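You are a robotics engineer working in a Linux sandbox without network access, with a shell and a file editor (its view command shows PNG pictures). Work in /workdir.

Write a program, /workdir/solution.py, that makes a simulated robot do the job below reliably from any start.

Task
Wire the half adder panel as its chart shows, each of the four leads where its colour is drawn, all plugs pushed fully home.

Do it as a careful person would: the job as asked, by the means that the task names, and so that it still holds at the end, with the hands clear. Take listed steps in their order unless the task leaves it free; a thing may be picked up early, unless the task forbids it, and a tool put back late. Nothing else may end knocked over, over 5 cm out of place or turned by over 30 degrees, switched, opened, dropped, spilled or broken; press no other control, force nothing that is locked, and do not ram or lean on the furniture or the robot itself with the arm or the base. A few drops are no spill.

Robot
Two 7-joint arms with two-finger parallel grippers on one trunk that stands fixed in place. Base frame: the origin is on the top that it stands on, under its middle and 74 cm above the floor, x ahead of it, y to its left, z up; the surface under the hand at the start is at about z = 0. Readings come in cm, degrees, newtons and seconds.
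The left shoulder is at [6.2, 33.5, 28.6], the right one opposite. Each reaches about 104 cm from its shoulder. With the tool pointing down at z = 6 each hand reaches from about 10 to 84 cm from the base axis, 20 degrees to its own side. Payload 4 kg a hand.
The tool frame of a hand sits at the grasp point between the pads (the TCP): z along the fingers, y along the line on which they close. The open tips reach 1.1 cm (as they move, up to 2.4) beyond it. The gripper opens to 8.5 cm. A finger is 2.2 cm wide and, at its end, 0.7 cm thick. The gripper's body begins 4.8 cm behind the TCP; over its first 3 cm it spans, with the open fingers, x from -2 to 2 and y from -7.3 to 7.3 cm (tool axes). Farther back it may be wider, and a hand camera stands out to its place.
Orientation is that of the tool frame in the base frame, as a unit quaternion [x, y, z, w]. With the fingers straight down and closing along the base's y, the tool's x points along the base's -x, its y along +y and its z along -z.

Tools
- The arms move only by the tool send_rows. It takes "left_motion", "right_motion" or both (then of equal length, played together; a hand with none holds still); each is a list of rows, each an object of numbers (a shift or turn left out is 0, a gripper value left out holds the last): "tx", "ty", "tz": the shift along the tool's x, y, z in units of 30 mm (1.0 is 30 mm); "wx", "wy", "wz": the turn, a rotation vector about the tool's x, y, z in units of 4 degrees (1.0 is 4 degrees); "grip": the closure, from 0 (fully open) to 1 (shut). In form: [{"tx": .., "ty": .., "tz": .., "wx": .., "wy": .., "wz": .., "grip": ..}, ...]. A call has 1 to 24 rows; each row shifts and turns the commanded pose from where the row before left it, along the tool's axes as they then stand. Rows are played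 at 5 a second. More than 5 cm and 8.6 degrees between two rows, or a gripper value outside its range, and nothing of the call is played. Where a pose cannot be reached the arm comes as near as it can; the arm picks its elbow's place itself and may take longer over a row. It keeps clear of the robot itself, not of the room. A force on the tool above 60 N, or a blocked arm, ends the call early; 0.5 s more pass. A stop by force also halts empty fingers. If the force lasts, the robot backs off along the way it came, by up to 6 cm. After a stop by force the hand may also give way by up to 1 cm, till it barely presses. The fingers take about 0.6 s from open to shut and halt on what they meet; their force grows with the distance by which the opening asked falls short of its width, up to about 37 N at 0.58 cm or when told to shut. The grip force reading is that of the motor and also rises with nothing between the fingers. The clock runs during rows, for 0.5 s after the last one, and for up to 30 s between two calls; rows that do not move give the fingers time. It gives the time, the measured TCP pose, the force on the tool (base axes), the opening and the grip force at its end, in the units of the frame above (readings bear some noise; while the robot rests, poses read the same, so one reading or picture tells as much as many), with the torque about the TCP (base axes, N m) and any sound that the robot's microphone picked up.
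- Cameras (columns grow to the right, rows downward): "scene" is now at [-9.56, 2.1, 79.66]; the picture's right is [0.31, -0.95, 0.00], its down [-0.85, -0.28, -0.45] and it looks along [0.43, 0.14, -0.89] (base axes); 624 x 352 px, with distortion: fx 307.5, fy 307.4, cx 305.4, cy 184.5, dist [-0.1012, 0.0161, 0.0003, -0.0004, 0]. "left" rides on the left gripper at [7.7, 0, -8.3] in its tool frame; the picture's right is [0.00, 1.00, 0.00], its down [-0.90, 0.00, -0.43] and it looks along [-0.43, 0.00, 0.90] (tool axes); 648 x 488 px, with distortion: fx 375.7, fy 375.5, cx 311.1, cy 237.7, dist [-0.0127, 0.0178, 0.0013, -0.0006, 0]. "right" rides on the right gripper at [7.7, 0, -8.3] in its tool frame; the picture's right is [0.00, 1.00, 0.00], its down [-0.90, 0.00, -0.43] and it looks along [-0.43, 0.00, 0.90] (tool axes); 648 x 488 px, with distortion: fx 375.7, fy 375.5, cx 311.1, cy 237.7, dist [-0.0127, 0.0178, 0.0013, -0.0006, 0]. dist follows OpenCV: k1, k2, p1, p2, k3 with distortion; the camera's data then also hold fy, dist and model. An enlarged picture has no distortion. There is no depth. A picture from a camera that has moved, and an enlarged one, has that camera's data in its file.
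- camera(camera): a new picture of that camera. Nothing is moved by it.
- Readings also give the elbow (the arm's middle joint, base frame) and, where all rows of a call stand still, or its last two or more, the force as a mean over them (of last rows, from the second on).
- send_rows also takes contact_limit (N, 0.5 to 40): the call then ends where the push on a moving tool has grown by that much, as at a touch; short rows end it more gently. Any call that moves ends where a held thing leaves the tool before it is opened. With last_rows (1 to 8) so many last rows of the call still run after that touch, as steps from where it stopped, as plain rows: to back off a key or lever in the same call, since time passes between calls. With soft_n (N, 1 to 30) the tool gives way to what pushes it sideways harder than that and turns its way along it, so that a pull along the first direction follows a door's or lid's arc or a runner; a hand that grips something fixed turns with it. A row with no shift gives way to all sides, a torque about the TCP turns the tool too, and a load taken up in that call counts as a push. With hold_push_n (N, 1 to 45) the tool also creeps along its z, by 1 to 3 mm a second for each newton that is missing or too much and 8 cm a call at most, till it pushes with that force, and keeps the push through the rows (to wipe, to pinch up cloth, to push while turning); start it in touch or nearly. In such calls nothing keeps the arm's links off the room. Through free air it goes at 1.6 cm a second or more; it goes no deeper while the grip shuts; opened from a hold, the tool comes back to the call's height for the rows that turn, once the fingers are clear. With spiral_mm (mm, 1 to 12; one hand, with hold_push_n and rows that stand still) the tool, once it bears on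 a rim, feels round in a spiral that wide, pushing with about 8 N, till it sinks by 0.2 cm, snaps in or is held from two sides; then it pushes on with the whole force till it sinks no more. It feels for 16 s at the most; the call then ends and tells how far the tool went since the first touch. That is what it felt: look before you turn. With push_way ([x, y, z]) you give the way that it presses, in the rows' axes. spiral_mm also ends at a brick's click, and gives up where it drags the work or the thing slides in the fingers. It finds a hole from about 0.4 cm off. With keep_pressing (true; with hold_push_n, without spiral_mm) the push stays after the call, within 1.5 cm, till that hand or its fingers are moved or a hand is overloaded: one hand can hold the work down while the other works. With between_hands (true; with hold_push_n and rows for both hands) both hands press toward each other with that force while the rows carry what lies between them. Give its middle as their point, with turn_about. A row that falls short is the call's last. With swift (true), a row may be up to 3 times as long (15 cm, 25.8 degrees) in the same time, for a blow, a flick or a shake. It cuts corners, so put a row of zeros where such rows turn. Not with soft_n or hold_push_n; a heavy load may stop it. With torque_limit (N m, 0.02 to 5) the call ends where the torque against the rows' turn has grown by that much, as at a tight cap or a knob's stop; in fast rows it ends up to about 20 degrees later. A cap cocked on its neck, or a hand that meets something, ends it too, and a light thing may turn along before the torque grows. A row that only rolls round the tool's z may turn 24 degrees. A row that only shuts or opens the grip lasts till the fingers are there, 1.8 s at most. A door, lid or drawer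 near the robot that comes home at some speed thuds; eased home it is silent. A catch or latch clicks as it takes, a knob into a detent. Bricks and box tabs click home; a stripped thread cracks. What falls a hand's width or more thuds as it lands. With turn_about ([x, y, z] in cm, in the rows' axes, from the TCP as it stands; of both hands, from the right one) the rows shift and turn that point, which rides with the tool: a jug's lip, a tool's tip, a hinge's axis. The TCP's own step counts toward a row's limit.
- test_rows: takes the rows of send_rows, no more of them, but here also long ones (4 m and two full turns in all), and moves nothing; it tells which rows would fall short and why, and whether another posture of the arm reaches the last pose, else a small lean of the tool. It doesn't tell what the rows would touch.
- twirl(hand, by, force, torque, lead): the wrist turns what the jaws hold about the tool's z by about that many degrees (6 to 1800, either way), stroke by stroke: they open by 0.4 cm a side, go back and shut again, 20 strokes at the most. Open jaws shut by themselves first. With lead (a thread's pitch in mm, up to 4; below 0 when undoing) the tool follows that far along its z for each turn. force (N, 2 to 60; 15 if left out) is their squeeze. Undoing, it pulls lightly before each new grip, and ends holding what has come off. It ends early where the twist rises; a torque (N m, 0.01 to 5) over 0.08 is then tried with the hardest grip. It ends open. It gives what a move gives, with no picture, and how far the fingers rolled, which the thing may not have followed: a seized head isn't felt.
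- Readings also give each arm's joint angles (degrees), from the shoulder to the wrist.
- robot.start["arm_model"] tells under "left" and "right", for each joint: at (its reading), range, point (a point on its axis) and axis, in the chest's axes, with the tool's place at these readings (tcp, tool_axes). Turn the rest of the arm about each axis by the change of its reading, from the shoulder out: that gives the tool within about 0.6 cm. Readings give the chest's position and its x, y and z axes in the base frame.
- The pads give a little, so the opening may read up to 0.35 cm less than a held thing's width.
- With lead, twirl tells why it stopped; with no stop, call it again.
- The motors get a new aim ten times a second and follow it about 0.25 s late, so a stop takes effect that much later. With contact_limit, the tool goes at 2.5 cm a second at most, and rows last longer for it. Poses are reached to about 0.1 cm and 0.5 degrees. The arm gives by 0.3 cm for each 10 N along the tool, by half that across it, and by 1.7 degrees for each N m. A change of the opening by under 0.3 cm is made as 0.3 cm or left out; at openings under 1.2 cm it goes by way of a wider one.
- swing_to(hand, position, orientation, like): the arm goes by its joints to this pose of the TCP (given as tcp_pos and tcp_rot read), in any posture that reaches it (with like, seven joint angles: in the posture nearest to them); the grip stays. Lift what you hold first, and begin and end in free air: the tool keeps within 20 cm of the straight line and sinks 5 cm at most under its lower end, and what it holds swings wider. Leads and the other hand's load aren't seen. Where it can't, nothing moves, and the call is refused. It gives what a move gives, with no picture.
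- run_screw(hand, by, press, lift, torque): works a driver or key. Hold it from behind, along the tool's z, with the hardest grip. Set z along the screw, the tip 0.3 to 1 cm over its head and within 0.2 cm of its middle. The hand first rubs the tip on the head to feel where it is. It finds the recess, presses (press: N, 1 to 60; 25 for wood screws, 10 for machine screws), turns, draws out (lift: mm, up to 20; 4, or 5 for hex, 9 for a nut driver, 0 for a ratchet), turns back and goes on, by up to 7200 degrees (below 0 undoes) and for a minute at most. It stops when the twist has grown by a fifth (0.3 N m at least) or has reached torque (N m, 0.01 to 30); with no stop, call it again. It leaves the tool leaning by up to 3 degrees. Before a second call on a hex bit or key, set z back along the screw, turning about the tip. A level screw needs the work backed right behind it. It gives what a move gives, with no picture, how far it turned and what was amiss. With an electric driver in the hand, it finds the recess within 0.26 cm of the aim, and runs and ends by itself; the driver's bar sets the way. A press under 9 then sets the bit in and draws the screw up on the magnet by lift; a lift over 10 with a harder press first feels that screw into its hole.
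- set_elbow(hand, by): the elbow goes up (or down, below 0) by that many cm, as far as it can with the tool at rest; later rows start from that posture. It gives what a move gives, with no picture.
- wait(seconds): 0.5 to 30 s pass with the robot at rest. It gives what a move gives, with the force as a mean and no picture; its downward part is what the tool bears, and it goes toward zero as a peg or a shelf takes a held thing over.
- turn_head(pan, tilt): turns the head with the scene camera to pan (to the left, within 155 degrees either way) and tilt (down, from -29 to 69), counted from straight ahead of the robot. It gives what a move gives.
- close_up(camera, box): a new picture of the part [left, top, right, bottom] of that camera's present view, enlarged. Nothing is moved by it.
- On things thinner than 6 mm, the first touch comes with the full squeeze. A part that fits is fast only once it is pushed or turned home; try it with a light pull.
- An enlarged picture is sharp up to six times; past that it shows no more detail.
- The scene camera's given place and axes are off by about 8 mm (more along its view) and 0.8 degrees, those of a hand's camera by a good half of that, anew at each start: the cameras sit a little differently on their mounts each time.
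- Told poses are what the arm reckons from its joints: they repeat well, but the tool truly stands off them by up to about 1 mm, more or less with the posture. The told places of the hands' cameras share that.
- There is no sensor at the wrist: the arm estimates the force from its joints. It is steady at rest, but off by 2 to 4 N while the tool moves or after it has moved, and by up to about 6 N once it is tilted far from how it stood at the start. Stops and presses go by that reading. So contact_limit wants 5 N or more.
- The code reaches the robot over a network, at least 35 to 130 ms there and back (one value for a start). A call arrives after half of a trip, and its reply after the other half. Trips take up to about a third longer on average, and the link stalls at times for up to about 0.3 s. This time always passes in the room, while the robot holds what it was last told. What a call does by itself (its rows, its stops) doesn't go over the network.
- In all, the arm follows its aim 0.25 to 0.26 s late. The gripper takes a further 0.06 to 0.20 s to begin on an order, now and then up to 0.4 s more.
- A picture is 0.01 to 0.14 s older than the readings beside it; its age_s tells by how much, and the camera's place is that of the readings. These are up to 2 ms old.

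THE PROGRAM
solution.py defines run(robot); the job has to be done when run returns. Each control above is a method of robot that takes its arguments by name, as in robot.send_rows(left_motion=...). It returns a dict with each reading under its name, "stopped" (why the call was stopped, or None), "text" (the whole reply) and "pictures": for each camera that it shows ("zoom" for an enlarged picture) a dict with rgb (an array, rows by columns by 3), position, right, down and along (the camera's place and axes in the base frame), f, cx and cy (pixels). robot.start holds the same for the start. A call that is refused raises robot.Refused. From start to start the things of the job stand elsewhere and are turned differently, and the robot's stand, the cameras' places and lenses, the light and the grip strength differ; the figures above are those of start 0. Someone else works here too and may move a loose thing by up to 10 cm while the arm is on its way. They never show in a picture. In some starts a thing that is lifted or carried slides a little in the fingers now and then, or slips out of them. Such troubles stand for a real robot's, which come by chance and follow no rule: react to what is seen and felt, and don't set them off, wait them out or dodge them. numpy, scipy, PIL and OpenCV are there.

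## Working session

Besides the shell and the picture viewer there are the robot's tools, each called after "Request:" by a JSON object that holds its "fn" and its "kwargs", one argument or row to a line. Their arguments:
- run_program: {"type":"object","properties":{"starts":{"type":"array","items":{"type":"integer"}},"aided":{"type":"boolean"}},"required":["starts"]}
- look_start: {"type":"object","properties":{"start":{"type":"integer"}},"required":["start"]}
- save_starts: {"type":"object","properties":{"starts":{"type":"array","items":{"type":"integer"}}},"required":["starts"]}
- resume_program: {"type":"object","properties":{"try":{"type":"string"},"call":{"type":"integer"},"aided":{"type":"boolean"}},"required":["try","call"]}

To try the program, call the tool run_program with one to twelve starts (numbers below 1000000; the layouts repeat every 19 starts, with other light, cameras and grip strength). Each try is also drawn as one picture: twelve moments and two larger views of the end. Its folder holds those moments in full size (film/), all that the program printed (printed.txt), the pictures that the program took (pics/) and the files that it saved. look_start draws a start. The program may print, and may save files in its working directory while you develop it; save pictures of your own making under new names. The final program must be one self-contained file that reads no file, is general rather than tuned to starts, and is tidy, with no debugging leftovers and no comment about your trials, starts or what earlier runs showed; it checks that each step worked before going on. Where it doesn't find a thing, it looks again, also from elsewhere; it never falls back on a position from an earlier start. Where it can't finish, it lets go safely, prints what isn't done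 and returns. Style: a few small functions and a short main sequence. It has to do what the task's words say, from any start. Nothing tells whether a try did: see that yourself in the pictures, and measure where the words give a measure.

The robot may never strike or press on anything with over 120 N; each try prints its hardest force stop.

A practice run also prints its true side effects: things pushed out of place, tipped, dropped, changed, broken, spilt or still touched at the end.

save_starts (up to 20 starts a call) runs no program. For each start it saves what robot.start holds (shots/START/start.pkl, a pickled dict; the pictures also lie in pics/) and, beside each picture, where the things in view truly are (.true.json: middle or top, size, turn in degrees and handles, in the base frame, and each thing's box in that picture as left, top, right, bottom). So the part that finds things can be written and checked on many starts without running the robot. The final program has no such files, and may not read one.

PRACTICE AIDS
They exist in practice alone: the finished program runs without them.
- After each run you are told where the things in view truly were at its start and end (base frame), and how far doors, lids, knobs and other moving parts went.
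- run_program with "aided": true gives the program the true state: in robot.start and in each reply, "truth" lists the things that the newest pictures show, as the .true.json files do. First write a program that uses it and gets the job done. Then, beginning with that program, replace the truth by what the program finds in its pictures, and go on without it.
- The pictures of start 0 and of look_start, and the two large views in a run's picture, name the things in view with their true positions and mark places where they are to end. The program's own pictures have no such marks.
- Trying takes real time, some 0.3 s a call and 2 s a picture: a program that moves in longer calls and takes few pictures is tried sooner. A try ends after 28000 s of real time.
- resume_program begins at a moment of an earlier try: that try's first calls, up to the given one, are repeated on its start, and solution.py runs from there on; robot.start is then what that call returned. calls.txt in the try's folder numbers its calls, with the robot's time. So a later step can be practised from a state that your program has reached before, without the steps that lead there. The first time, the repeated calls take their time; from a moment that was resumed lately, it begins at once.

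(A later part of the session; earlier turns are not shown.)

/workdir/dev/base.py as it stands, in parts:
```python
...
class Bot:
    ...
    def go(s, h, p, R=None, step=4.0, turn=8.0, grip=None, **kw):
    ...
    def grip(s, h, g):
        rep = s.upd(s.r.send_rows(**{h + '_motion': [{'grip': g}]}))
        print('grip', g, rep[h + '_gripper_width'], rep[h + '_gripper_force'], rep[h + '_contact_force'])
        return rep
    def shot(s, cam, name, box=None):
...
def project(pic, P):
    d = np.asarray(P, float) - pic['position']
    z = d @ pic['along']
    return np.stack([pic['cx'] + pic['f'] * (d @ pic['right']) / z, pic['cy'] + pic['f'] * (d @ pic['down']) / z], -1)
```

Request:
{"fn": "run_program", "kwargs": {
  "starts": [0],
  "aided": true
}}

```text
start 0: the program ran to its end; ended at 12 s after 16 calls; force stops 0; side effects: none; picture: runs/003_start0/film.png
truly, at the start (base frame, cm): red patch lead middle [45.6, -5.8, 0.3]; red banana plug middle [36.5, -3.2, 0.6], turned -100.0 degrees; red banana plug middle [35.7, -7.1, 0.6], turned -100.0 degrees; yellow patch lead middle [25.9, 24.9, 0.3]; yellow banana plug middle [15.3, 22.6, 0.6], turned -67.0 degrees; yellow banana plug middle [16.8, 18.8, 0.6], turned -67.0 degrees; blue patch lead middle [35.7, 28.8, 0.4]; blue banana plug middle [25.8, 34.2, 0.6], turned -107.0 degrees; blue banana plug middle [24.9, 29.1, 0.6], turned -107.0 degrees; green patch lead middle [26.2, -6.9, 0.3]; green banana plug middle [16.8, -1.4, 0.6], turned -110.0 degrees; green banana plug middle [15.4, -5.2, 0.6], turned -110.0 degrees; half adder chart middle [61.7, 10.3, 13.3], turned -95.0 degrees; iron core middle [43.5, -29.0, 3.5], turned -85.0 degrees; blue coil middle [27.0, -30.4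, 2.3], turned -95.0 degrees; thumb nut middle [35.5, -33.0, 0.8], turned 90.0 degrees
truly, at the end (base frame, cm): red patch lead middle [45.6, -5.8, 0.3]; red banana plug middle [36.5, -3.2, 0.6], turned -100.0 degrees; red banana plug middle [35.7, -7.1, 0.6], turned -100.0 degrees; yellow patch lead middle [25.9, 24.9, 0.3]; yellow banana plug middle [15.3, 22.6, 0.6], turned -67.0 degrees; yellow banana plug middle [16.8, 18.8, 0.6], turned -67.0 degrees; blue patch lead middle [35.7, 28.8, 0.4]; blue banana plug middle [25.8, 34.2, 0.6], turned -107.0 degrees; blue banana plug middle [24.9, 29.1, 0.6], turned -107.0 degrees; green patch lead middle [26.2, -6.9, 0.3]; green banana plug middle [16.8, -1.4, 0.6], turned -110.0 degrees; green banana plug middle [15.4, -5.2, 0.6], turned -110.0 degrees; blue coil middle [27.0, -30.4, 2.3], turned -95.0 degrees; iron core middle [43.5, -29.0, 3.5], turned -85.0 degrees; thumb nut middle [35.5, -33.0, 0.8], turned 90.0 degrees; half adder chart middle [61.7, 10.3, 13.3], turned -95.0 degrees
/workdir/runs/003_start0 True <class 'dict'>
go right [29.98 11.05 21.92] err [-0.02  0.05 -0.08] 0.23 deg F [-0.1, -1.4, 1.6] w 8.53 None clock 1.6 1.6s []
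clock: 1.6
left_tcp_pos: [40.48, 36.26, 28.05]
left_tcp_rot: [-0.001, 1.0, 0.0, 0.0]
left_contact_force: [0.1, -0.1, -0.2]
left_moment: [0.04, -0.01, 0.01]
left_gripper_width: 8.53
left_gripper_force: 0.0
left_joint angles: [23.5, 7.4, 33.3, 104.8, -4.4, 69.1, -169.0]
left_elbow: [11.61, 31.29, 70.31]
right_tcp_pos: [29.98, 11.05, 21.92]
right_tcp_rot: [0.0, 0.976, -0.002, -0.216]
right_contact_force: [-0.1, -1.4, 1.6]
right_moment: [0.02, -0.09, -0.11]
right_gripper_width: 8.53
right_gripper_force: 0.1
right_joint angles: [44.7, 42.1, -10.4, 67.1, -12.8, 86.8, 129.0]
right_elbow: [26.39, -13.6, 59.92]
right joints allow a turn about the tool's z of: [340.0, -90.0]
chest position: [0.0, -0.02, 28.58]
chest axes: [[1.0, 0.0001, 0.0], [-0.0001, 1.0, 0.0], [0.0, 0.0, 1.0]]
head pan, tilt: [18.1, 63.1]
<class 'dict'> dict_keys(['stopped', 'text', 'clock', 'left_tcp_pos', 'left_tcp_rot', 'left_contact_force', 'left_moment', 'left_gripper_width', 'left_gripper_force', 'left_joint angles', 'left_elbow', 'right_tcp_pos', 'right_tcp_rot', 'right_contact_force', 'right_moment', 'right_gripper_width', 'right_gripper_force', 'right_joint angles', 'right_elbow', "right joints allow a turn about the tool's z of", 'chest position', 'chest axes', 'head pan, tilt', 'truth', 'pictures'])
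shot a0 (488, 648, 3) f 375.7 0.9s
shot a1 (488, 648, 3) f 748.2 0.7s
shot a2 (488, 648, 3) f 374.4 0.6s
go right [40.01 10.9  14.  ] err [ 0.01 -0.1   0.  ] 0.18 deg F [0.2, -1.3, 1.5] w 8.53 None clock 3.4 0.8s []
shot a3 (488, 648, 3) f 375.7 0.8s
go right [26.01 11.06 14.06] err [0.01 0.06 0.06] 0.53 deg F [-0.6, 0.4, 1.0] w 8.53 None clock 5.1 1.4s []
shot a4 (488, 648, 3) f 375.7 1.0s
go right [19.11 -3.06  8.05] err [ 0.11 -0.06  0.05] 0.51 deg F [-0.2, 0.3, 0.8] w 8.53 None clock 7.0 2.2s []
shot a5 (488, 648, 3) f 375.7 0.8s
shot a6 (488, 648, 3) f 1123.7 0.7s
go right [28.01 -5.04 19.93] err [ 0.01 -0.04 -0.07] 0.54 deg F [0.0, 1.6, -0.7] w 1.24 None clock 8.7 1.7s []
go left [33.18 27.16 27.19] err [5.18 5.16 0.19] 42.66 deg F [-0.7, 1.4, 0.3] w 8.53 stopped in row 10 (left hand): the arm was blocked (forearm on something outside); the commanded pose is now the measured one clock 11.3 3.3s []
shot a7 (488, 648, 3) f 375.7 1.0s
shot a8 (352, 624, 3) f 307.5 0.6s
shot a9 (350, 624, 3) f 673.3 0.5s
```

```bash
cd /workdir/runs/003_start0; ls . pics film; cat calls.txt | cut -c1-200; cat > /workdir/dev/mont.py <<'EOF'
import sys
from PIL import Image, ImageDraw
out, cols = sys.argv[1], int(sys.argv[2])
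scale = 1.0
files = sys.argv[3:]
if files[0].replace('.','').isdigit(): scale = float(files.pop(0))
ims = [Image.open(f).convert('RGB') for f in files]
ims = [i.resize((int(i.width*scale), int(i.height*scale)), Image.LANCZOS) for i in ims]
w, h = max(i.width for i in ims), max(i.height for i in ims)
W = Image.new('RGB', (w * cols, h * -(-len(ims) // cols)))
for k, i in enumerate(ims):
    ImageDraw.Draw(i).text((3, 3), files[k].split('/')[-1], fill=(255, 0, 255))
    W.paste(i, (w * (k % cols), h * (k // cols)))
W.save(out)
EOF
python3 /workdir/dev/mont.py /workdir/pics/m.png 3 a0.png a1.png a3.png a4.png a5.png a6.png a7.png a8.png a9.png
```

```text
.:
a0.pkl
a0.png
a1.pkl
a1.png
a2.pkl
a2.png
a3.pkl
a3.png
a4.pkl
a4.png
a5.pkl
a5.png
a6.pkl
a6.png
a7.pkl
a7.png
a8.pkl
a8.png
a9.pkl
a9.png
calls.txt
film
film.png
pics
printed.txt
solution.py

film:
00_0s.png
01_0s.png
02_5s.png
03_5s.png
04_5s.png
05_11s.png
06_11s.png
07_12s.png
08_12s.png
09_12s.png
10_12s.png
11_12s.png

pics:
000_left.json
000_left.png
000_right.json
000_right.png
000_scene.json
000_scene.png
002_right.json
002_right.png
003_zoom.json
003_zoom.png
004_zoom.json
004_zoom.png
006_right.json
006_right.png
009_right.json
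009_right.png
011_right.json
011_right.png
012_zoom.json
012_zoom.png
016_left.json
016_left.png
017_scene.json
017_scene.png
018_zoom.json
018_zoom.png
1 1.6 s send_rows
2 1.7 s camera
3 1.8 s close_up
4 1.9 s close_up
5 3.4 s send_rows
6 3.5 s camera
7 5.1 s send_rows
8 5.2 s camera
9 7.0 s send_rows
10 7.1 s camera
11 7.3 s close_up
12 8.7 s send_rows
13 11.3 s send_rows
14 11.4 s camera
15 11.6 s camera
16 11.7 s close_up
```

View /workdir/pics/m.png

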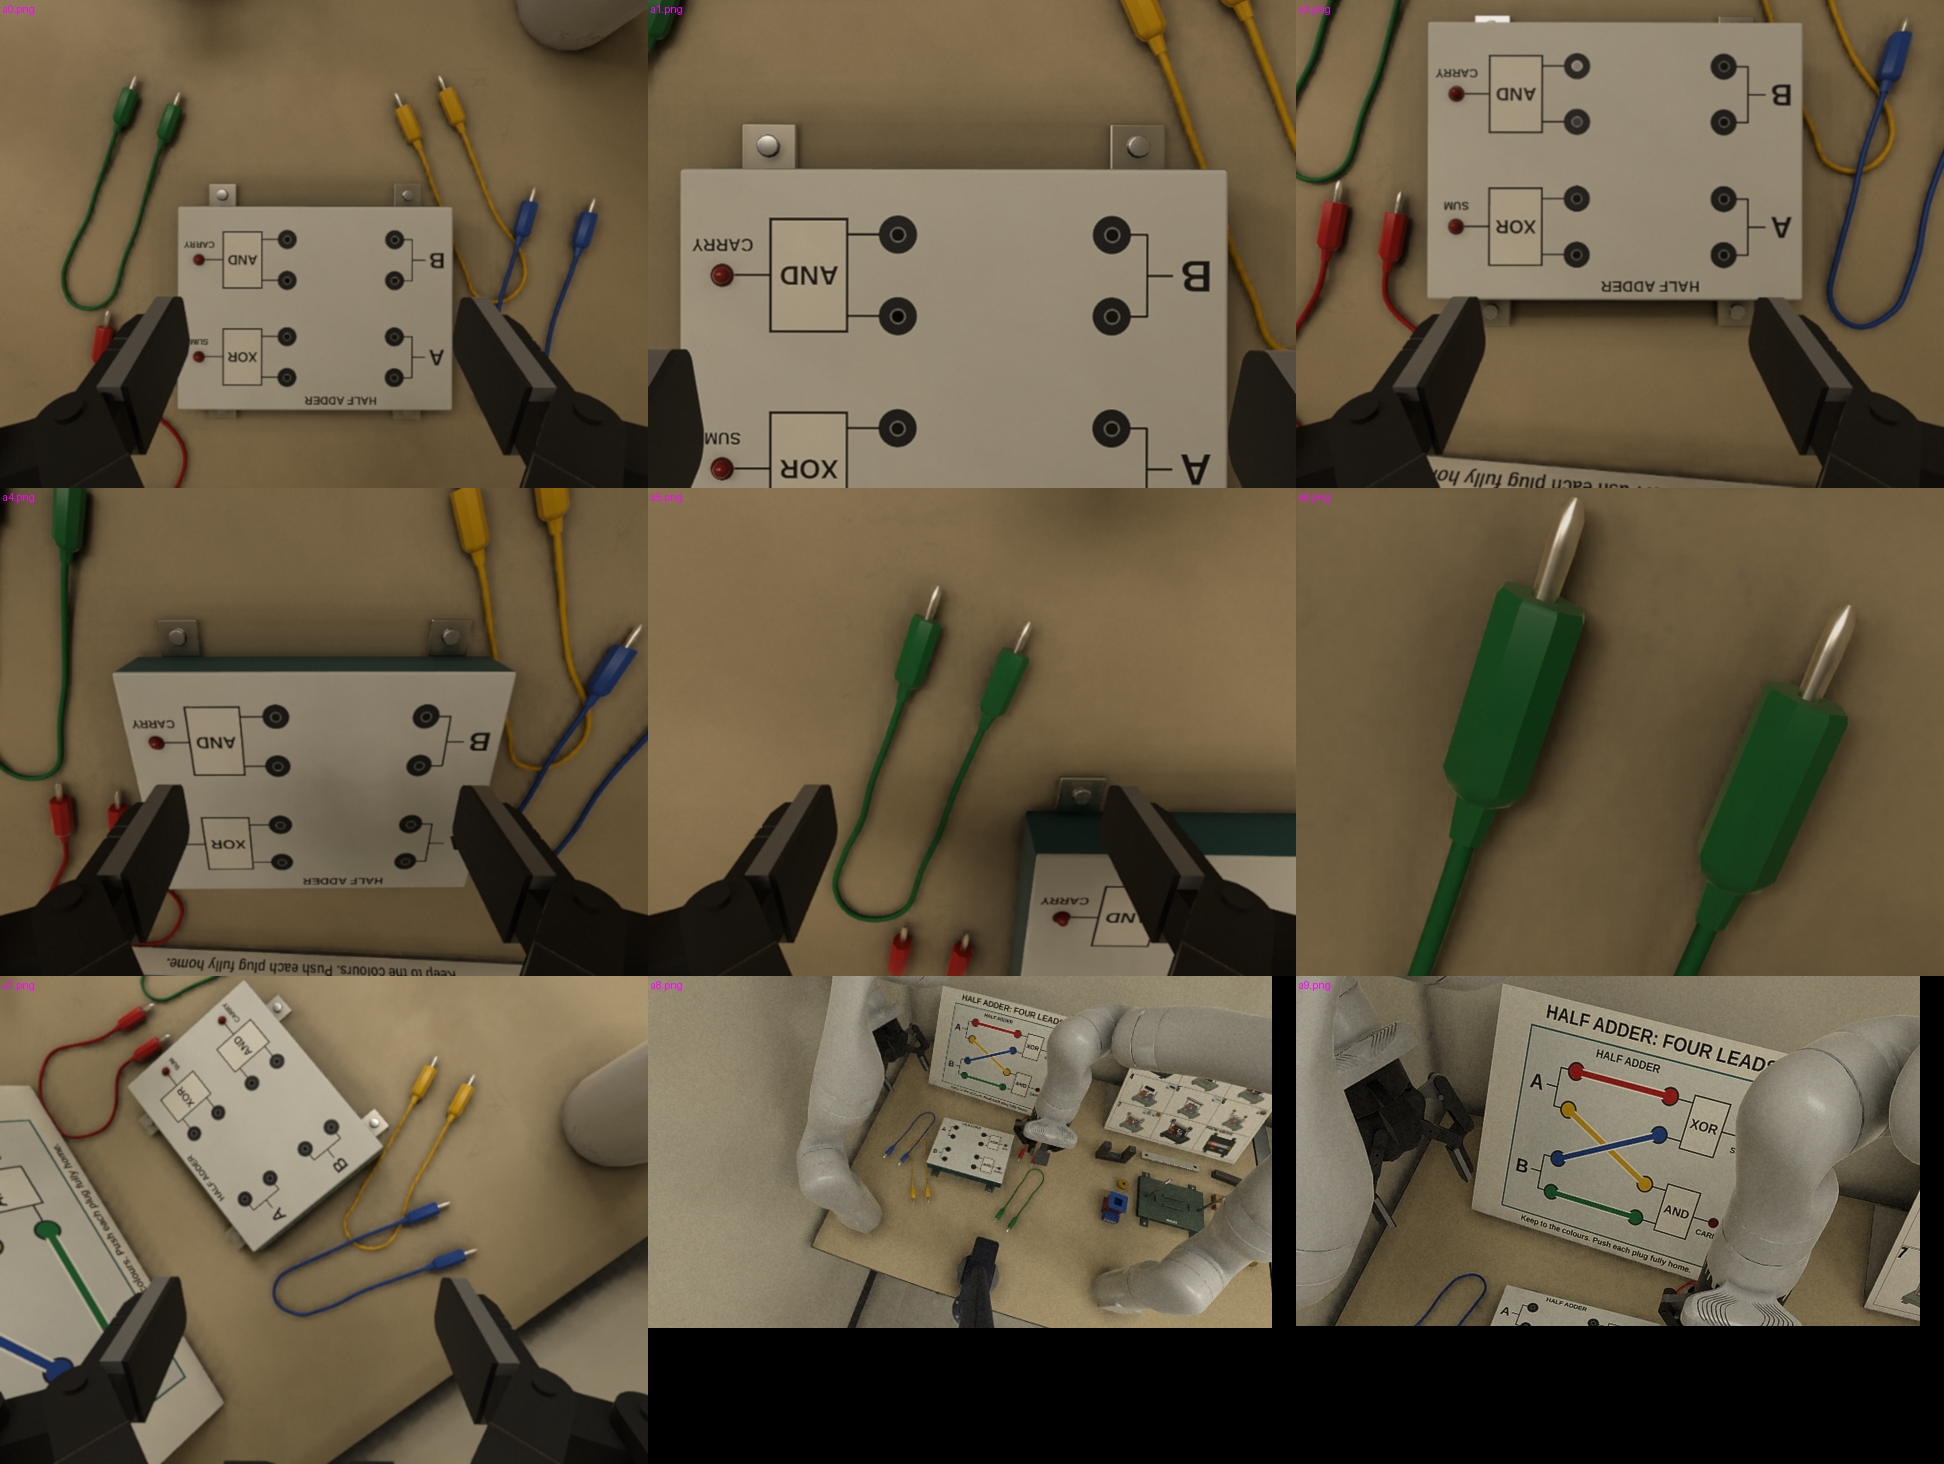

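View /workdir/runs/003_start0/film.png

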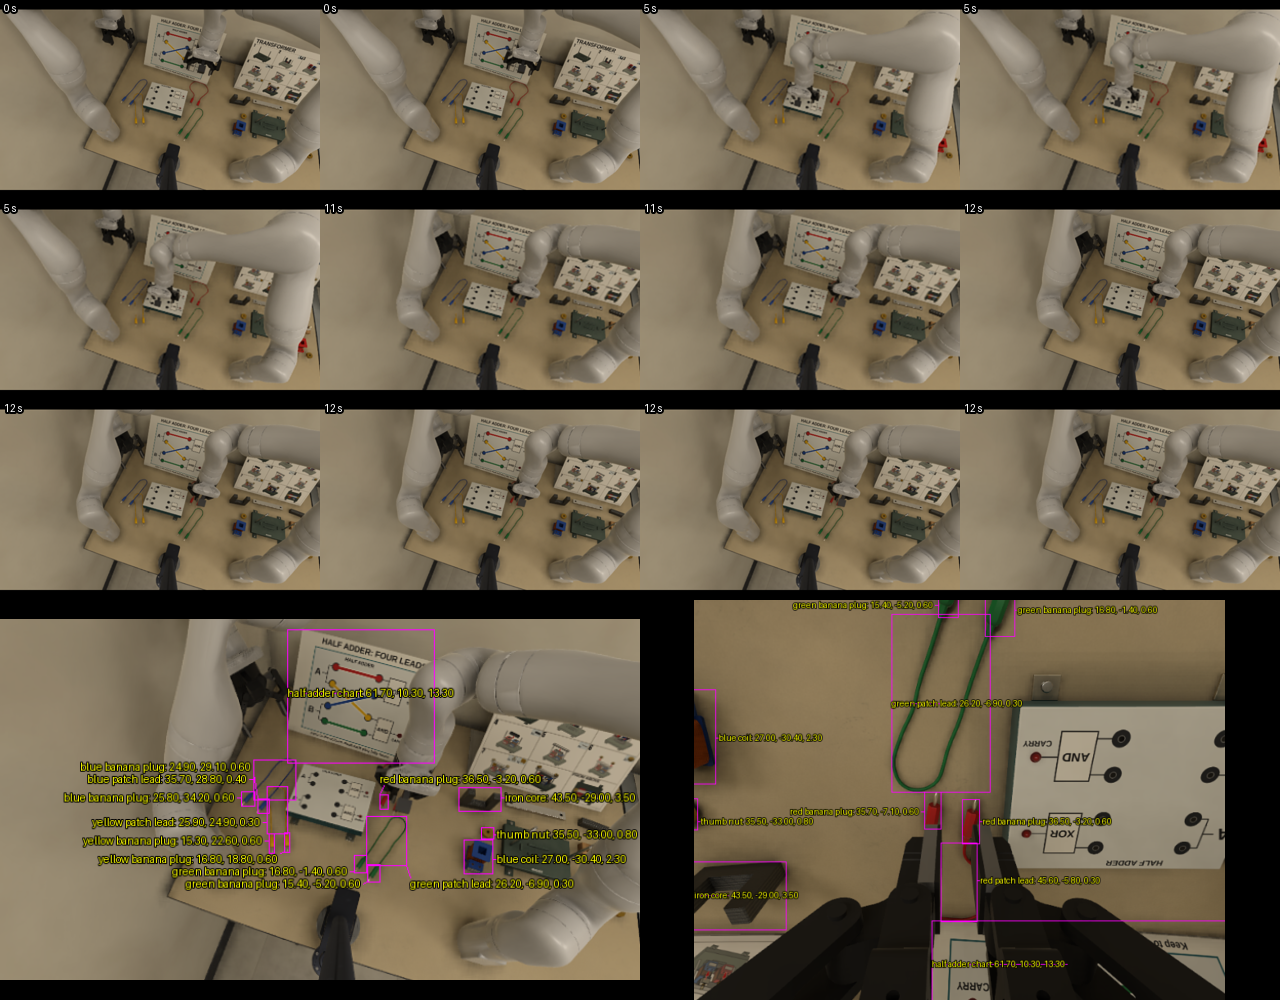

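```bash
cd /workdir/runs/003_start0; cat > /workdir/dev/t1.py <<'EOF'
import pickle, numpy as np, cv2
np.set_printoptions(precision=3, suppress=True, linewidth=160)
def ray(p,uv):
    uv=np.array(uv,float).reshape(-1,1,2)
    K=np.array([[p['f'],0,p['cx']],[0,p.get('fy',p['f']),p['cy']],[0,0,1]])
    n=cv2.undistortPoints(uv,K,np.array(p.get('dist',np.zeros(5)),float)).reshape(-1,2)
    d=n[:,:1]*p['right']+n[:,1:]*p['down']+p['along']
    return d/np.linalg.norm(d,axis=1,keepdims=True)
def onz(p,uv,z):
    d=ray(p,uv); return p['position']+d*((z-p['position'][2])/d[:,2:])
def tri(ps,ds):
    A=sum(np.eye(3)-np.outer(d,d) for d in ds); b=sum((np.eye(3)-np.outer(d,d))@p for p,d in zip(ps,ds))
    X=np.linalg.solve(A,b); return X,[np.linalg.norm(np.cross(X-p,d)) for p,d in zip(ps,ds)]
if __name__=='__main__':
    S={}
    for n in ['a0','a3','a4']:
        p=pickle.load(open(n+'.pkl','rb')); g=cv2.cvtColor(p['rgb'],cv2.COLOR_RGB2GRAY)
        print({k:v for k,v in p.items() if k not in('rgb','state','truth')})
        m=(g<75).astype(np.uint8); m=cv2.morphologyEx(m,cv2.MORPH_CLOSE,np.ones((3,3)))
        cs,_=cv2.findContours(m,cv2.RETR_EXTERNAL,cv2.CHAIN_APPROX_NONE); m2=np.zeros_like(m)
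        cs,_=cv2.findContours(m,cv2.RETR_LIST,cv2.CHAIN_APPROX_NONE)
        for c in cs:
            if cv2.contourArea(c)<500: cv2.drawContours(m,[c],0,1,-1)
        m=cv2.morphologyEx(m,cv2.MORPH_OPEN,cv2.getStructuringElement(cv2.MORPH_ELLIPSE,(9,9)))
        k,l,st,ce=cv2.connectedComponentsWithStats(m)
        uv=[c for s,c in zip(st,ce) if 200<s[4]<700 and abs(s[2]-s[3])<6]
        P=onz(p,uv,3.5); ok=(P[:,1]>7)&(P[:,1]<20)&(P[:,0]>25)&(P[:,0]<43)
        uv=np.array(uv)[ok];P=P[ok];o=np.argsort(P[:,0]+100*(P[:,1]>13)); S[n]=(p,uv[o]); print(P[o][:,:2].ravel())
    for i in range(8):
        print(*tri([p['position'] for p,u in S.values()],[ray(p,u[i])[0] for p,u in S.values()]))
    p=S['a3'][0]
    print(onz(p,[[1428-1296,23],[1802-1296,23],[1802-1296,299],[1428-1296,299],[1456-1296,94]],3.5))
    p=pickle.load(open('a6.pkl','rb'));print({k:v for k,v in p.items() if k not in('rgb','state','truth')})
    P=onz(p,np.array([[1575,497],[1546,600],[1477,795],[1462,845],[1445,770],[1516,792],[1533,590],[1559,598]])-[1296,488],0.6);print(P,np.linalg.norm(np.diff(P,axis=0),axis=1))
    print([t for t in p['truth'] if 'green' in t['name']] if isinstance(p['truth'],list) else p['truth'])
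EOF
python3 /workdir/dev/t1.py
```

```text
{'position': array([26.61, 11.06, 32.67]), 'right': array([0.001, 1.   , 0.   ]), 'down': array([ 1.   , -0.001,  0.01 ]), 'along': array([ 0.01,  0.  , -1.  ]), 'f': 375.7, 'cx': 311.1, 'cy': 237.7, 'fy': 375.5, 'dist': array([-0.013,  0.018,  0.001, -0.001,  0.   ]), 'model': 'radial', 'age_s': 0.114}
[26.998  9.172 30.181  9.156 34.572  9.149 37.758  9.145 27.035 17.54  30.21  17.528 34.588 17.517 37.781 17.511]
{'position': array([36.68, 10.9 , 24.72]), 'right': array([0.002, 1.   , 0.   ]), 'down': array([ 1.   , -0.002,  0.008]), 'along': array([ 0.008,  0.   , -1.   ]), 'f': 375.7, 'cx': 311.1, 'cy': 237.7, 'fy': 375.5, 'dist': array([-0.013,  0.018,  0.001, -0.001,  0.   ]), 'model': 'radial', 'age_s': 0.115}
[27.136  9.2   30.279  9.189 34.619  9.164 37.794  9.154 27.164 17.486 30.318 17.479 34.651 17.475 37.818 17.473]
{'position': array([18.44, 10.99, 22.3 ]), 'right': array([0.003, 1.   , 0.01 ]), 'down': array([ 0.902, -0.007,  0.432]), 'along': array([ 0.432,  0.008, -0.902]), 'f': 375.7, 'cx': 311.1, 'cy': 237.7, 'fy': 375.5, 'dist': array([-0.013,  0.018,  0.001, -0.001,  0.   ]), 'model': 'radial', 'age_s': 0.092}
[26.87   9.189 30.03   9.172 34.374  9.165 26.898 17.466 30.073 17.459 34.435 17.448]
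[27.002  9.163  3.203] [np.float64(0.010600944328795), np.float64(0.013363021025827395), np.float64(0.002775550117363647)]
[30.203  9.151  3.23 ] [np.float64(0.016122717582782883), np.float64(0.01762622070242317), np.float64(0.007292128938608014)]
[34.611  9.138  3.243] [np.float64(0.0302269981136158), np.float64(0.018220014709564313), np.float64(0.014574952437471813)]
[33.03  11.878  7.586] [np.float64(3.8040379289449806), np.float64(5.120445640563976), np.float64(8.803399926012277)]
[27.855 16.684  6.272] [np.float64(0.892312845910981), np.float64(0.5044648838476546), np.float64(0.4935445065304379)]
[30.758 16.424  7.123] [np.float64(1.0377717977559737), np.float64(0.6192225433168227), np.float64(0.5496334192628359)]Traceback (most recent call last):
  File "/workdir/dev/t1.py", line 30, in <module>
    print(*tri([p['position'] for p,u in S.values()],[ray(p,u[i])[0] for p,u in S.values()]))
                                                            ~^^^
IndexError: index 6 is out of bounds for axis 0 with size 6
```

```bash
cd /workdir/runs/003_start0; sed -i 's/for i in range(8):/for i in range(3):/; s/,3.5)/,3.15)/' /workdir/dev/t1.py; python3 /workdir/dev/t1.py | grep -v position | cut -c1-900; cd /workdir; python3 dev/mont.py pics/m.png 4 0.7 shots/{0,1,2,3,7,8,13,14,15,16,17,18}/pics/000_left.png
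```

```text
[27.003  9.149 30.224  9.134 34.668  9.126 37.892  9.122 27.04  17.618 30.254 17.605 34.683 17.595 37.915 17.588]
[26.979  9.172 30.173  9.161 34.585  9.135 37.812  9.125 27.007 17.595 30.213 17.588 34.617 17.584 37.836 17.582]
[27.026  9.155 30.246  9.138 34.671  9.131 27.056 17.586 30.29  17.579 34.733 17.568]
[27.002  9.163  3.203] [np.float64(0.010600944328795), np.float64(0.013363021025827395), np.float64(0.002775550117363647)]
[30.203  9.151  3.23 ] [np.float64(0.016122717582782883), np.float64(0.01762622070242317), np.float64(0.007292128938608014)]
[34.611  9.138  3.243] [np.float64(0.0302269981136158), np.float64(0.018220014709564313), np.float64(0.014574952437471813)]
[[24.522  0.673  3.15 ]
 [24.543 22.107  3.15 ]
 [40.404 22.136  3.15 ]
 [40.365  0.595  3.15 ]
 [28.586  2.251  3.15 ]]
[[12.914 -3.893  0.6  ]
 [14.238 -4.313  0.6  ]
 [17.05  -5.412  0.6  ]
 [17.845 -5.682  0.6  ]
 [16.669 -5.857  0.6  ]
 [17.001 -4.836  0.6  ]
 [14.107 -4.486  0.6  ]
 [14.211 -4.135  0.6  ]] [1.389 3.019 0.839 1.189 1.074 2.915 0.366]
[{'name': 'green patch lead', 'centre': [26.2, -6.9, 0.3], 'corners': [[17.8, -6.0, 0.6], [31.9, -10.6, 0.2], [33.0, -7.8, 0.2], [19.2, -2.3, 0.6]], 'top_z': 0.6}, {'name': 'green banana plug', 'centre': [16.8, -1.4, 0.6], 'size': [1.2, 1.2, 5.0], 'yaw': -110.0, 'tilt': 90, 'foot_top_z': [0.0, 1.2]}, {'name': 'green banana plug', 'centre': [15.4, -5.2, 0.6], 'size': [1.2, 1.2, 5.0], 'yaw': -110.0, 'tilt': 90, 'foot_top_z': [0.0, 1.2]}]
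```

View /workdir/pics/m.png

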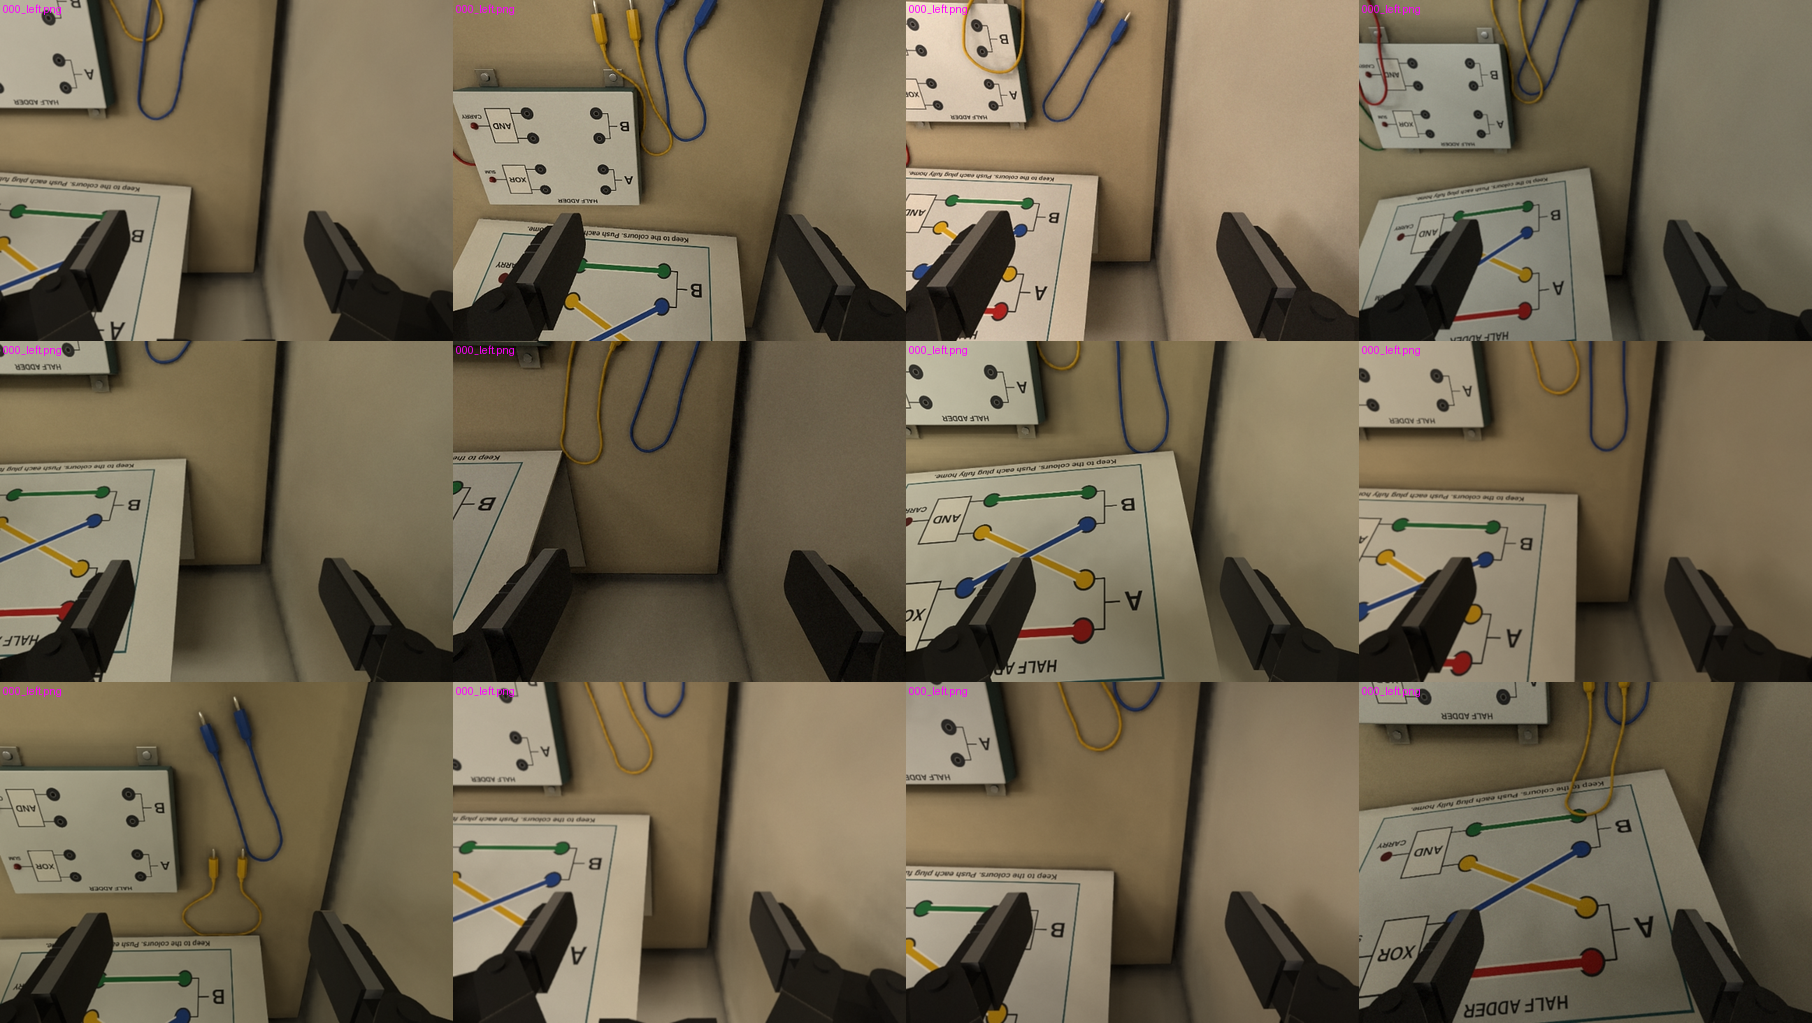

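```bash
cd /workdir; cat > dev/t2.py <<'EOF'
import pickle, numpy as np, cv2, sys
from PIL import Image
def proj(p,P):
    d=P-p['position']; c=np.stack([d@p['right'],d@p['down'],d@p['along']],-1)
    x,y=c[...,0]/c[...,2],c[...,1]/c[...,2]; k=p.get('dist',np.zeros(5)); r=x*x+y*y; s=1+k[0]*r+k[1]*r*r
    return np.stack([p['cx']+p['f']*x*s,p['cy']+p['f']*y*s],-1)
ims=[]
S=4
for i in range(19):
    p=pickle.load(open(f'shots/{i}/start.pkl','rb'))['pictures']['scene']
    X,Y=np.meshgrid(np.arange(75,-10,-1/S),np.arange(70,-45,-1/S),indexing='ij')
    uv=proj(p,np.stack([X,Y,0*X],-1)).astype(np.float32)
    im=cv2.remap(p['rgb'],uv[...,0],uv[...,1],cv2.INTER_LINEAR)
    for y in range(-40,70,10): cv2.line(im,((70-y)*S,0),((70-y)*S,999),(0,255,255) if y in(0,40) else (120,120,160),1)
    for x in range(0,75,20): cv2.line(im,(0,(75-x)*S),(999,(75-x)*S),(120,120,160),1)
    cv2.putText(im,str(i),(5,20),0,0.7,(255,0,255),2)
    ims.append(im)
ims.append(0*im)
Image.fromarray(np.vstack([np.hstack(ims[k:k+4]) for k in range(0,20,4)])).save('pics/m.png')
EOF
python3 dev/t2.py
```

```text
(no output)
```

View /workdir/pics/m.png

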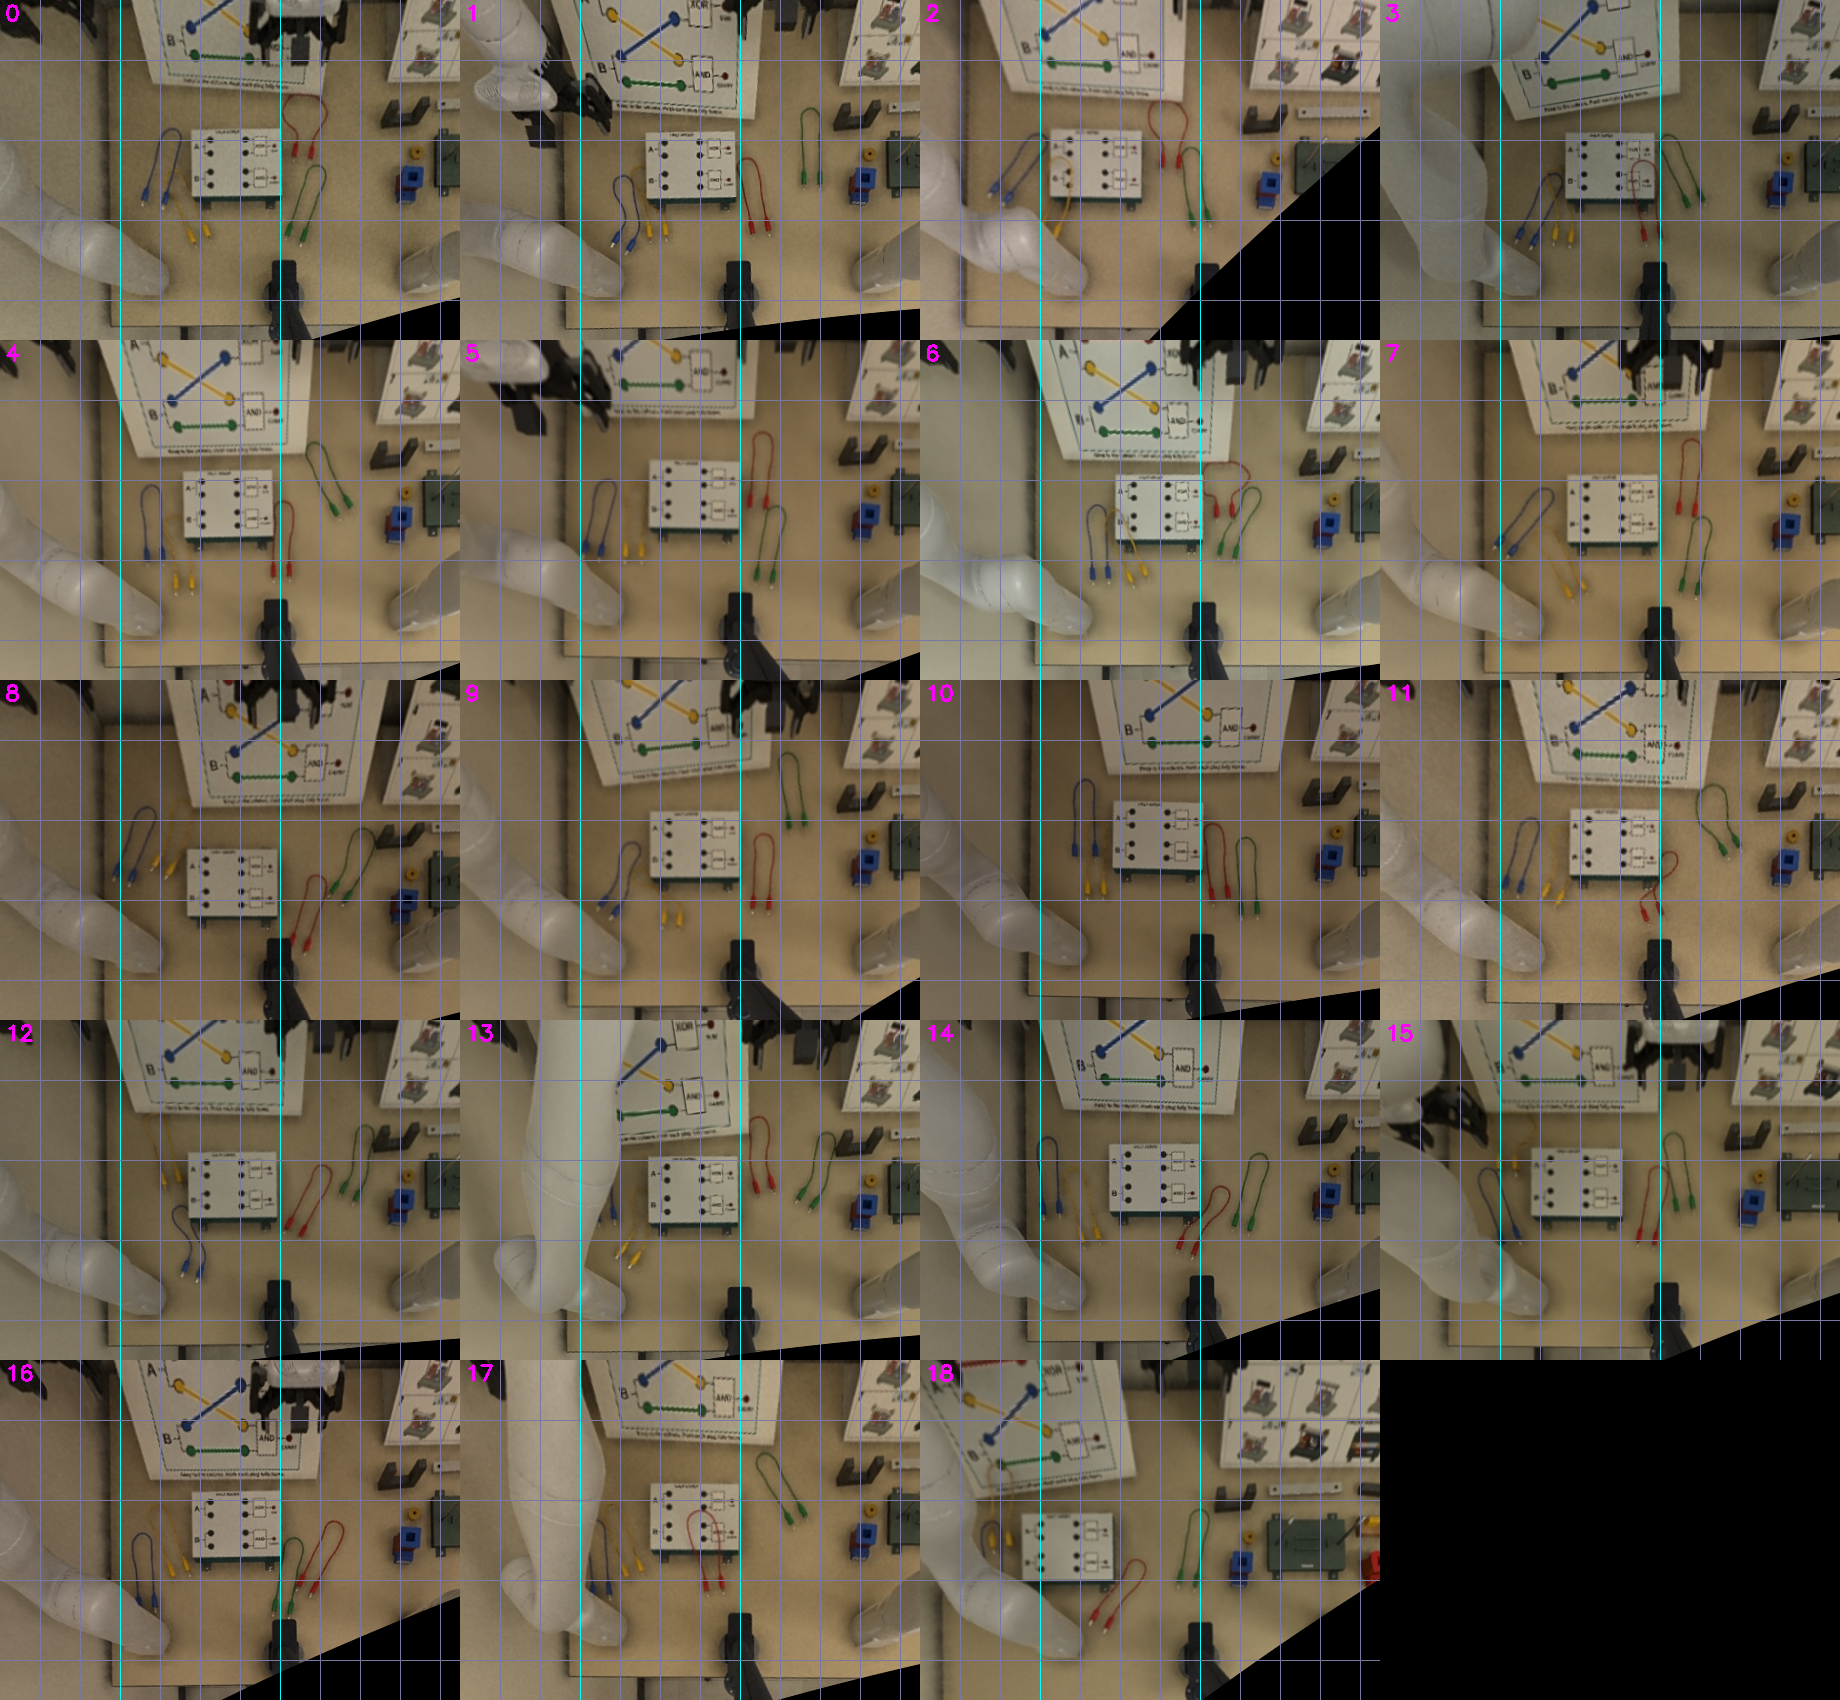

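```bash
cd /workdir; cat dev/base.py > solution.py; cat >> solution.py <<'EOF'
def run(robot):
    b = Bot(robot)
    cam = robot.start['pictures']['scene']
    P = np.array([35, 10, 38.])
    v = P - np.array([0, 10, 0]) - cam['position']; v /= np.linalg.norm(v)
    z = np.array([0, 1., 0]); z -= v * (v @ z); z /= np.linalg.norm(z)
    robot.turn_head(pan=0, tilt=45)
    for name, R in [('x', np.stack([-v, np.cross(z, -v), z], 1)), ('y', np.stack([np.cross(v, z), v, z], 1)), ('nx', np.stack([v, np.cross(z, v), z], 1))]:
        for g in ([0.85, 0.7, 0.55] if name == 'x' else [0.85]):
            rep = b.go('right', P, R, grip=g); print(rep['right_joint angles'])
            b.grip('right', g)
            p = b.shot('scene', 'full')
            c = project(p, P - 8 * z)
            b.shot('scene', f'g{name}{g}', [c[0] - 90, c[1] - 60, c[0] + 90, c[1] + 60])
EOF
```

```text
(no output)
```

Request:
{"fn": "run_program", "kwargs": {
  "starts": [0]
}}

```text
start 0: the program ran to its end; ended at 20 s after 21 calls; force stops 0; side effects: none; picture: runs/004_start0/film.png
truly, at the start (base frame, cm): red patch lead middle [45.6, -5.8, 0.3]; red banana plug middle [36.5, -3.2, 0.6], turned -100.0 degrees; red banana plug middle [35.7, -7.1, 0.6], turned -100.0 degrees; yellow patch lead middle [25.9, 24.9, 0.3]; yellow banana plug middle [15.3, 22.6, 0.6], turned -67.0 degrees; yellow banana plug middle [16.8, 18.8, 0.6], turned -67.0 degrees; blue patch lead middle [35.7, 28.8, 0.4]; blue banana plug middle [25.8, 34.2, 0.6], turned -107.0 degrees; blue banana plug middle [24.9, 29.1, 0.6], turned -107.0 degrees; green patch lead middle [26.2, -6.9, 0.3]; green banana plug middle [16.8, -1.4, 0.6], turned -110.0 degrees; green banana plug middle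 [15.4, -5.2, 0.6], turned -110.0 degrees; half adder chart middle [61.7, 10.3, 13.3], turned -95.0 degrees; iron core middle [43.5, -29.0, 3.5], turned -85.0 degrees; blue coil middle [27.0, -30.4, 2.3], turned -95.0 degrees; thumb nut middle [35.5, -33.0, 0.8], turned 90.0 degrees
truly, at the end (base frame, cm): red patch lead middle [45.6, -5.8, 0.3]; red banana plug middle [36.5, -3.2, 0.6], turned -100.0 degrees; red banana plug middle [35.7, -7.1, 0.6], turned -100.0 degrees; yellow patch lead middle [25.9, 24.9, 0.3]; yellow banana plug middle [15.3, 22.6, 0.6], turned -67.0 degrees; yellow banana plug middle [16.8, 18.8, 0.6], turned -67.0 degrees; blue patch lead middle [35.7, 28.8, 0.4]; blue banana plug middle [25.8, 34.2, 0.6], turned -107.0 degrees; blue banana plug middle [24.9, 29.1, 0.6], turned -107.0 degrees; green patch lead middle [26.2, -6.9, 0.3]; green banana plug middle [16.8, -1.4, 0.6], turned -110.0 degrees; green banana plug middle [15.4, -5.2, 0.6], turned -110.0 degrees; half adder chart middle [61.7, 10.3, 13.3], turned -95.0 degrees
go right [35.03 10.01 38.01] err [0.03 0.01 0.01] 0.40 deg F [-1.8, -1.9, 2.2] w 1.24 None clock 5.9 2.8s []
[-22.1, 85.7, -107.4, 128.9, -44.3, -23.5, 168.7]
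grip 0.85 1.24 0.0 [-2.3, -2.5, 2.2]
shot full (352, 624, 3) f 307.5 0.8s
shot gx0.85 (350, 624, 3) f 884.0 0.5s
go right [34.98  9.92 37.95] err [-0.02 -0.08 -0.05] 0.35 deg F [-1.8, -2.4, 2.5] w 2.57 None clock 7.8 0.7s []
[-22.4, 85.3, -106.9, 129.0, -43.4, -22.9, 167.1]
grip 0.7 2.57 0.1 [-1.7, -2.3, 2.5]
shot full (352, 624, 3) f 307.5 0.6s
shot gx0.7 (350, 624, 3) f 884.0 0.5s
go right [34.95 10.05 38.06] err [-0.05  0.05  0.06] 0.20 deg F [-2.0, -2.2, 2.5] w 3.84 None clock 10.4 1.3s []
[-22.4, 84.6, -106.5, 128.8, -42.2, -22.4, 165.6]
grip 0.55 3.84 0.2 [-2.1, -2.3, 2.5]
shot full (352, 624, 3) f 307.5 0.6s
shot gx0.55 (350, 624, 3) f 884.0 0.5s
go right [35.12 10.   37.92] err [ 0.12  0.   -0.08] 0.40 deg F [-1.4, -2.7, 1.5] w 1.24 None clock 14.5 2.7s []
[-15.0, 99.6, -121.4, 129.0, -59.9, -40.1, 101.0]
grip 0.85 1.24 0.1 [-1.4, -2.6, 1.6]
shot full (352, 624, 3) f 307.5 0.6s
shot gy0.85 (350, 624, 3) f 884.0 0.5s
go right [34.96 10.02 38.08] err [-0.04  0.02  0.08] 0.28 deg F [-1.0, -1.1, 3.5] w 1.24 None clock 18.6 2.6s []
[-4.0, 110.0, -138.3, 129.5, -63.8, -59.3, 20.7]
grip 0.85 1.24 0.0 [-1.0, -1.1, 3.5]
shot full (352, 624, 3) f 307.5 0.6s
shot gnx0.85 (350, 624, 3) f 884.0 0.5s
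```

```bash
cd /workdir/runs/004_start0; cat > /workdir/dev/t3.py <<'EOF'
import pickle, numpy as np, cv2, sys
sys.path.insert(0,'/workdir/dev')
from base import *
ims=[]
for n in ['gx0.85','gx0.7','gy0.85','gnx0.85']:
    p=pickle.load(open(n+'.pkl','rb')); s=p['state']; P=np.array(s['right_tcp_pos']); R=Rot.from_quat(s['right_tcp_rot']).as_matrix()
    S=28
    A,Z=np.meshgrid(np.arange(12,-10,-1/S),np.arange(-24,5,1/S),indexing='ij')
    ax=R[:,0] if 'y' in n else R[:,1]
    uv=project(p,P+A[...,None]*ax+Z[...,None]*R[:,2]).astype(np.float32)
    im=cv2.remap((255*(p['rgb']/255)**0.55).astype(np.uint8),uv[...,0],uv[...,1],cv2.INTER_CUBIC)
    for a in range(-10,12,2):
        cv2.line(im,(0,(12-a)*S),(2000,(12-a)*S),(0,200,200),1); cv2.putText(im,str(a),(0,(12-a)*S),0,.5,(255,0,255),1)
    for z in range(-24,5,2):
        cv2.line(im,((z+24)*S,0),((z+24)*S,2000),(0,200,200),1); cv2.putText(im,str(z),((z+24)*S,12),0,.5,(255,0,255),1)
    ims.append(im)
cv2.imwrite('/workdir/pics/m.png',np.vstack([np.hstack(ims[:2]),np.hstack(ims[2:])])[...,::-1])
EOF
python3 /workdir/dev/t3.py
```

```text
(no output)
```

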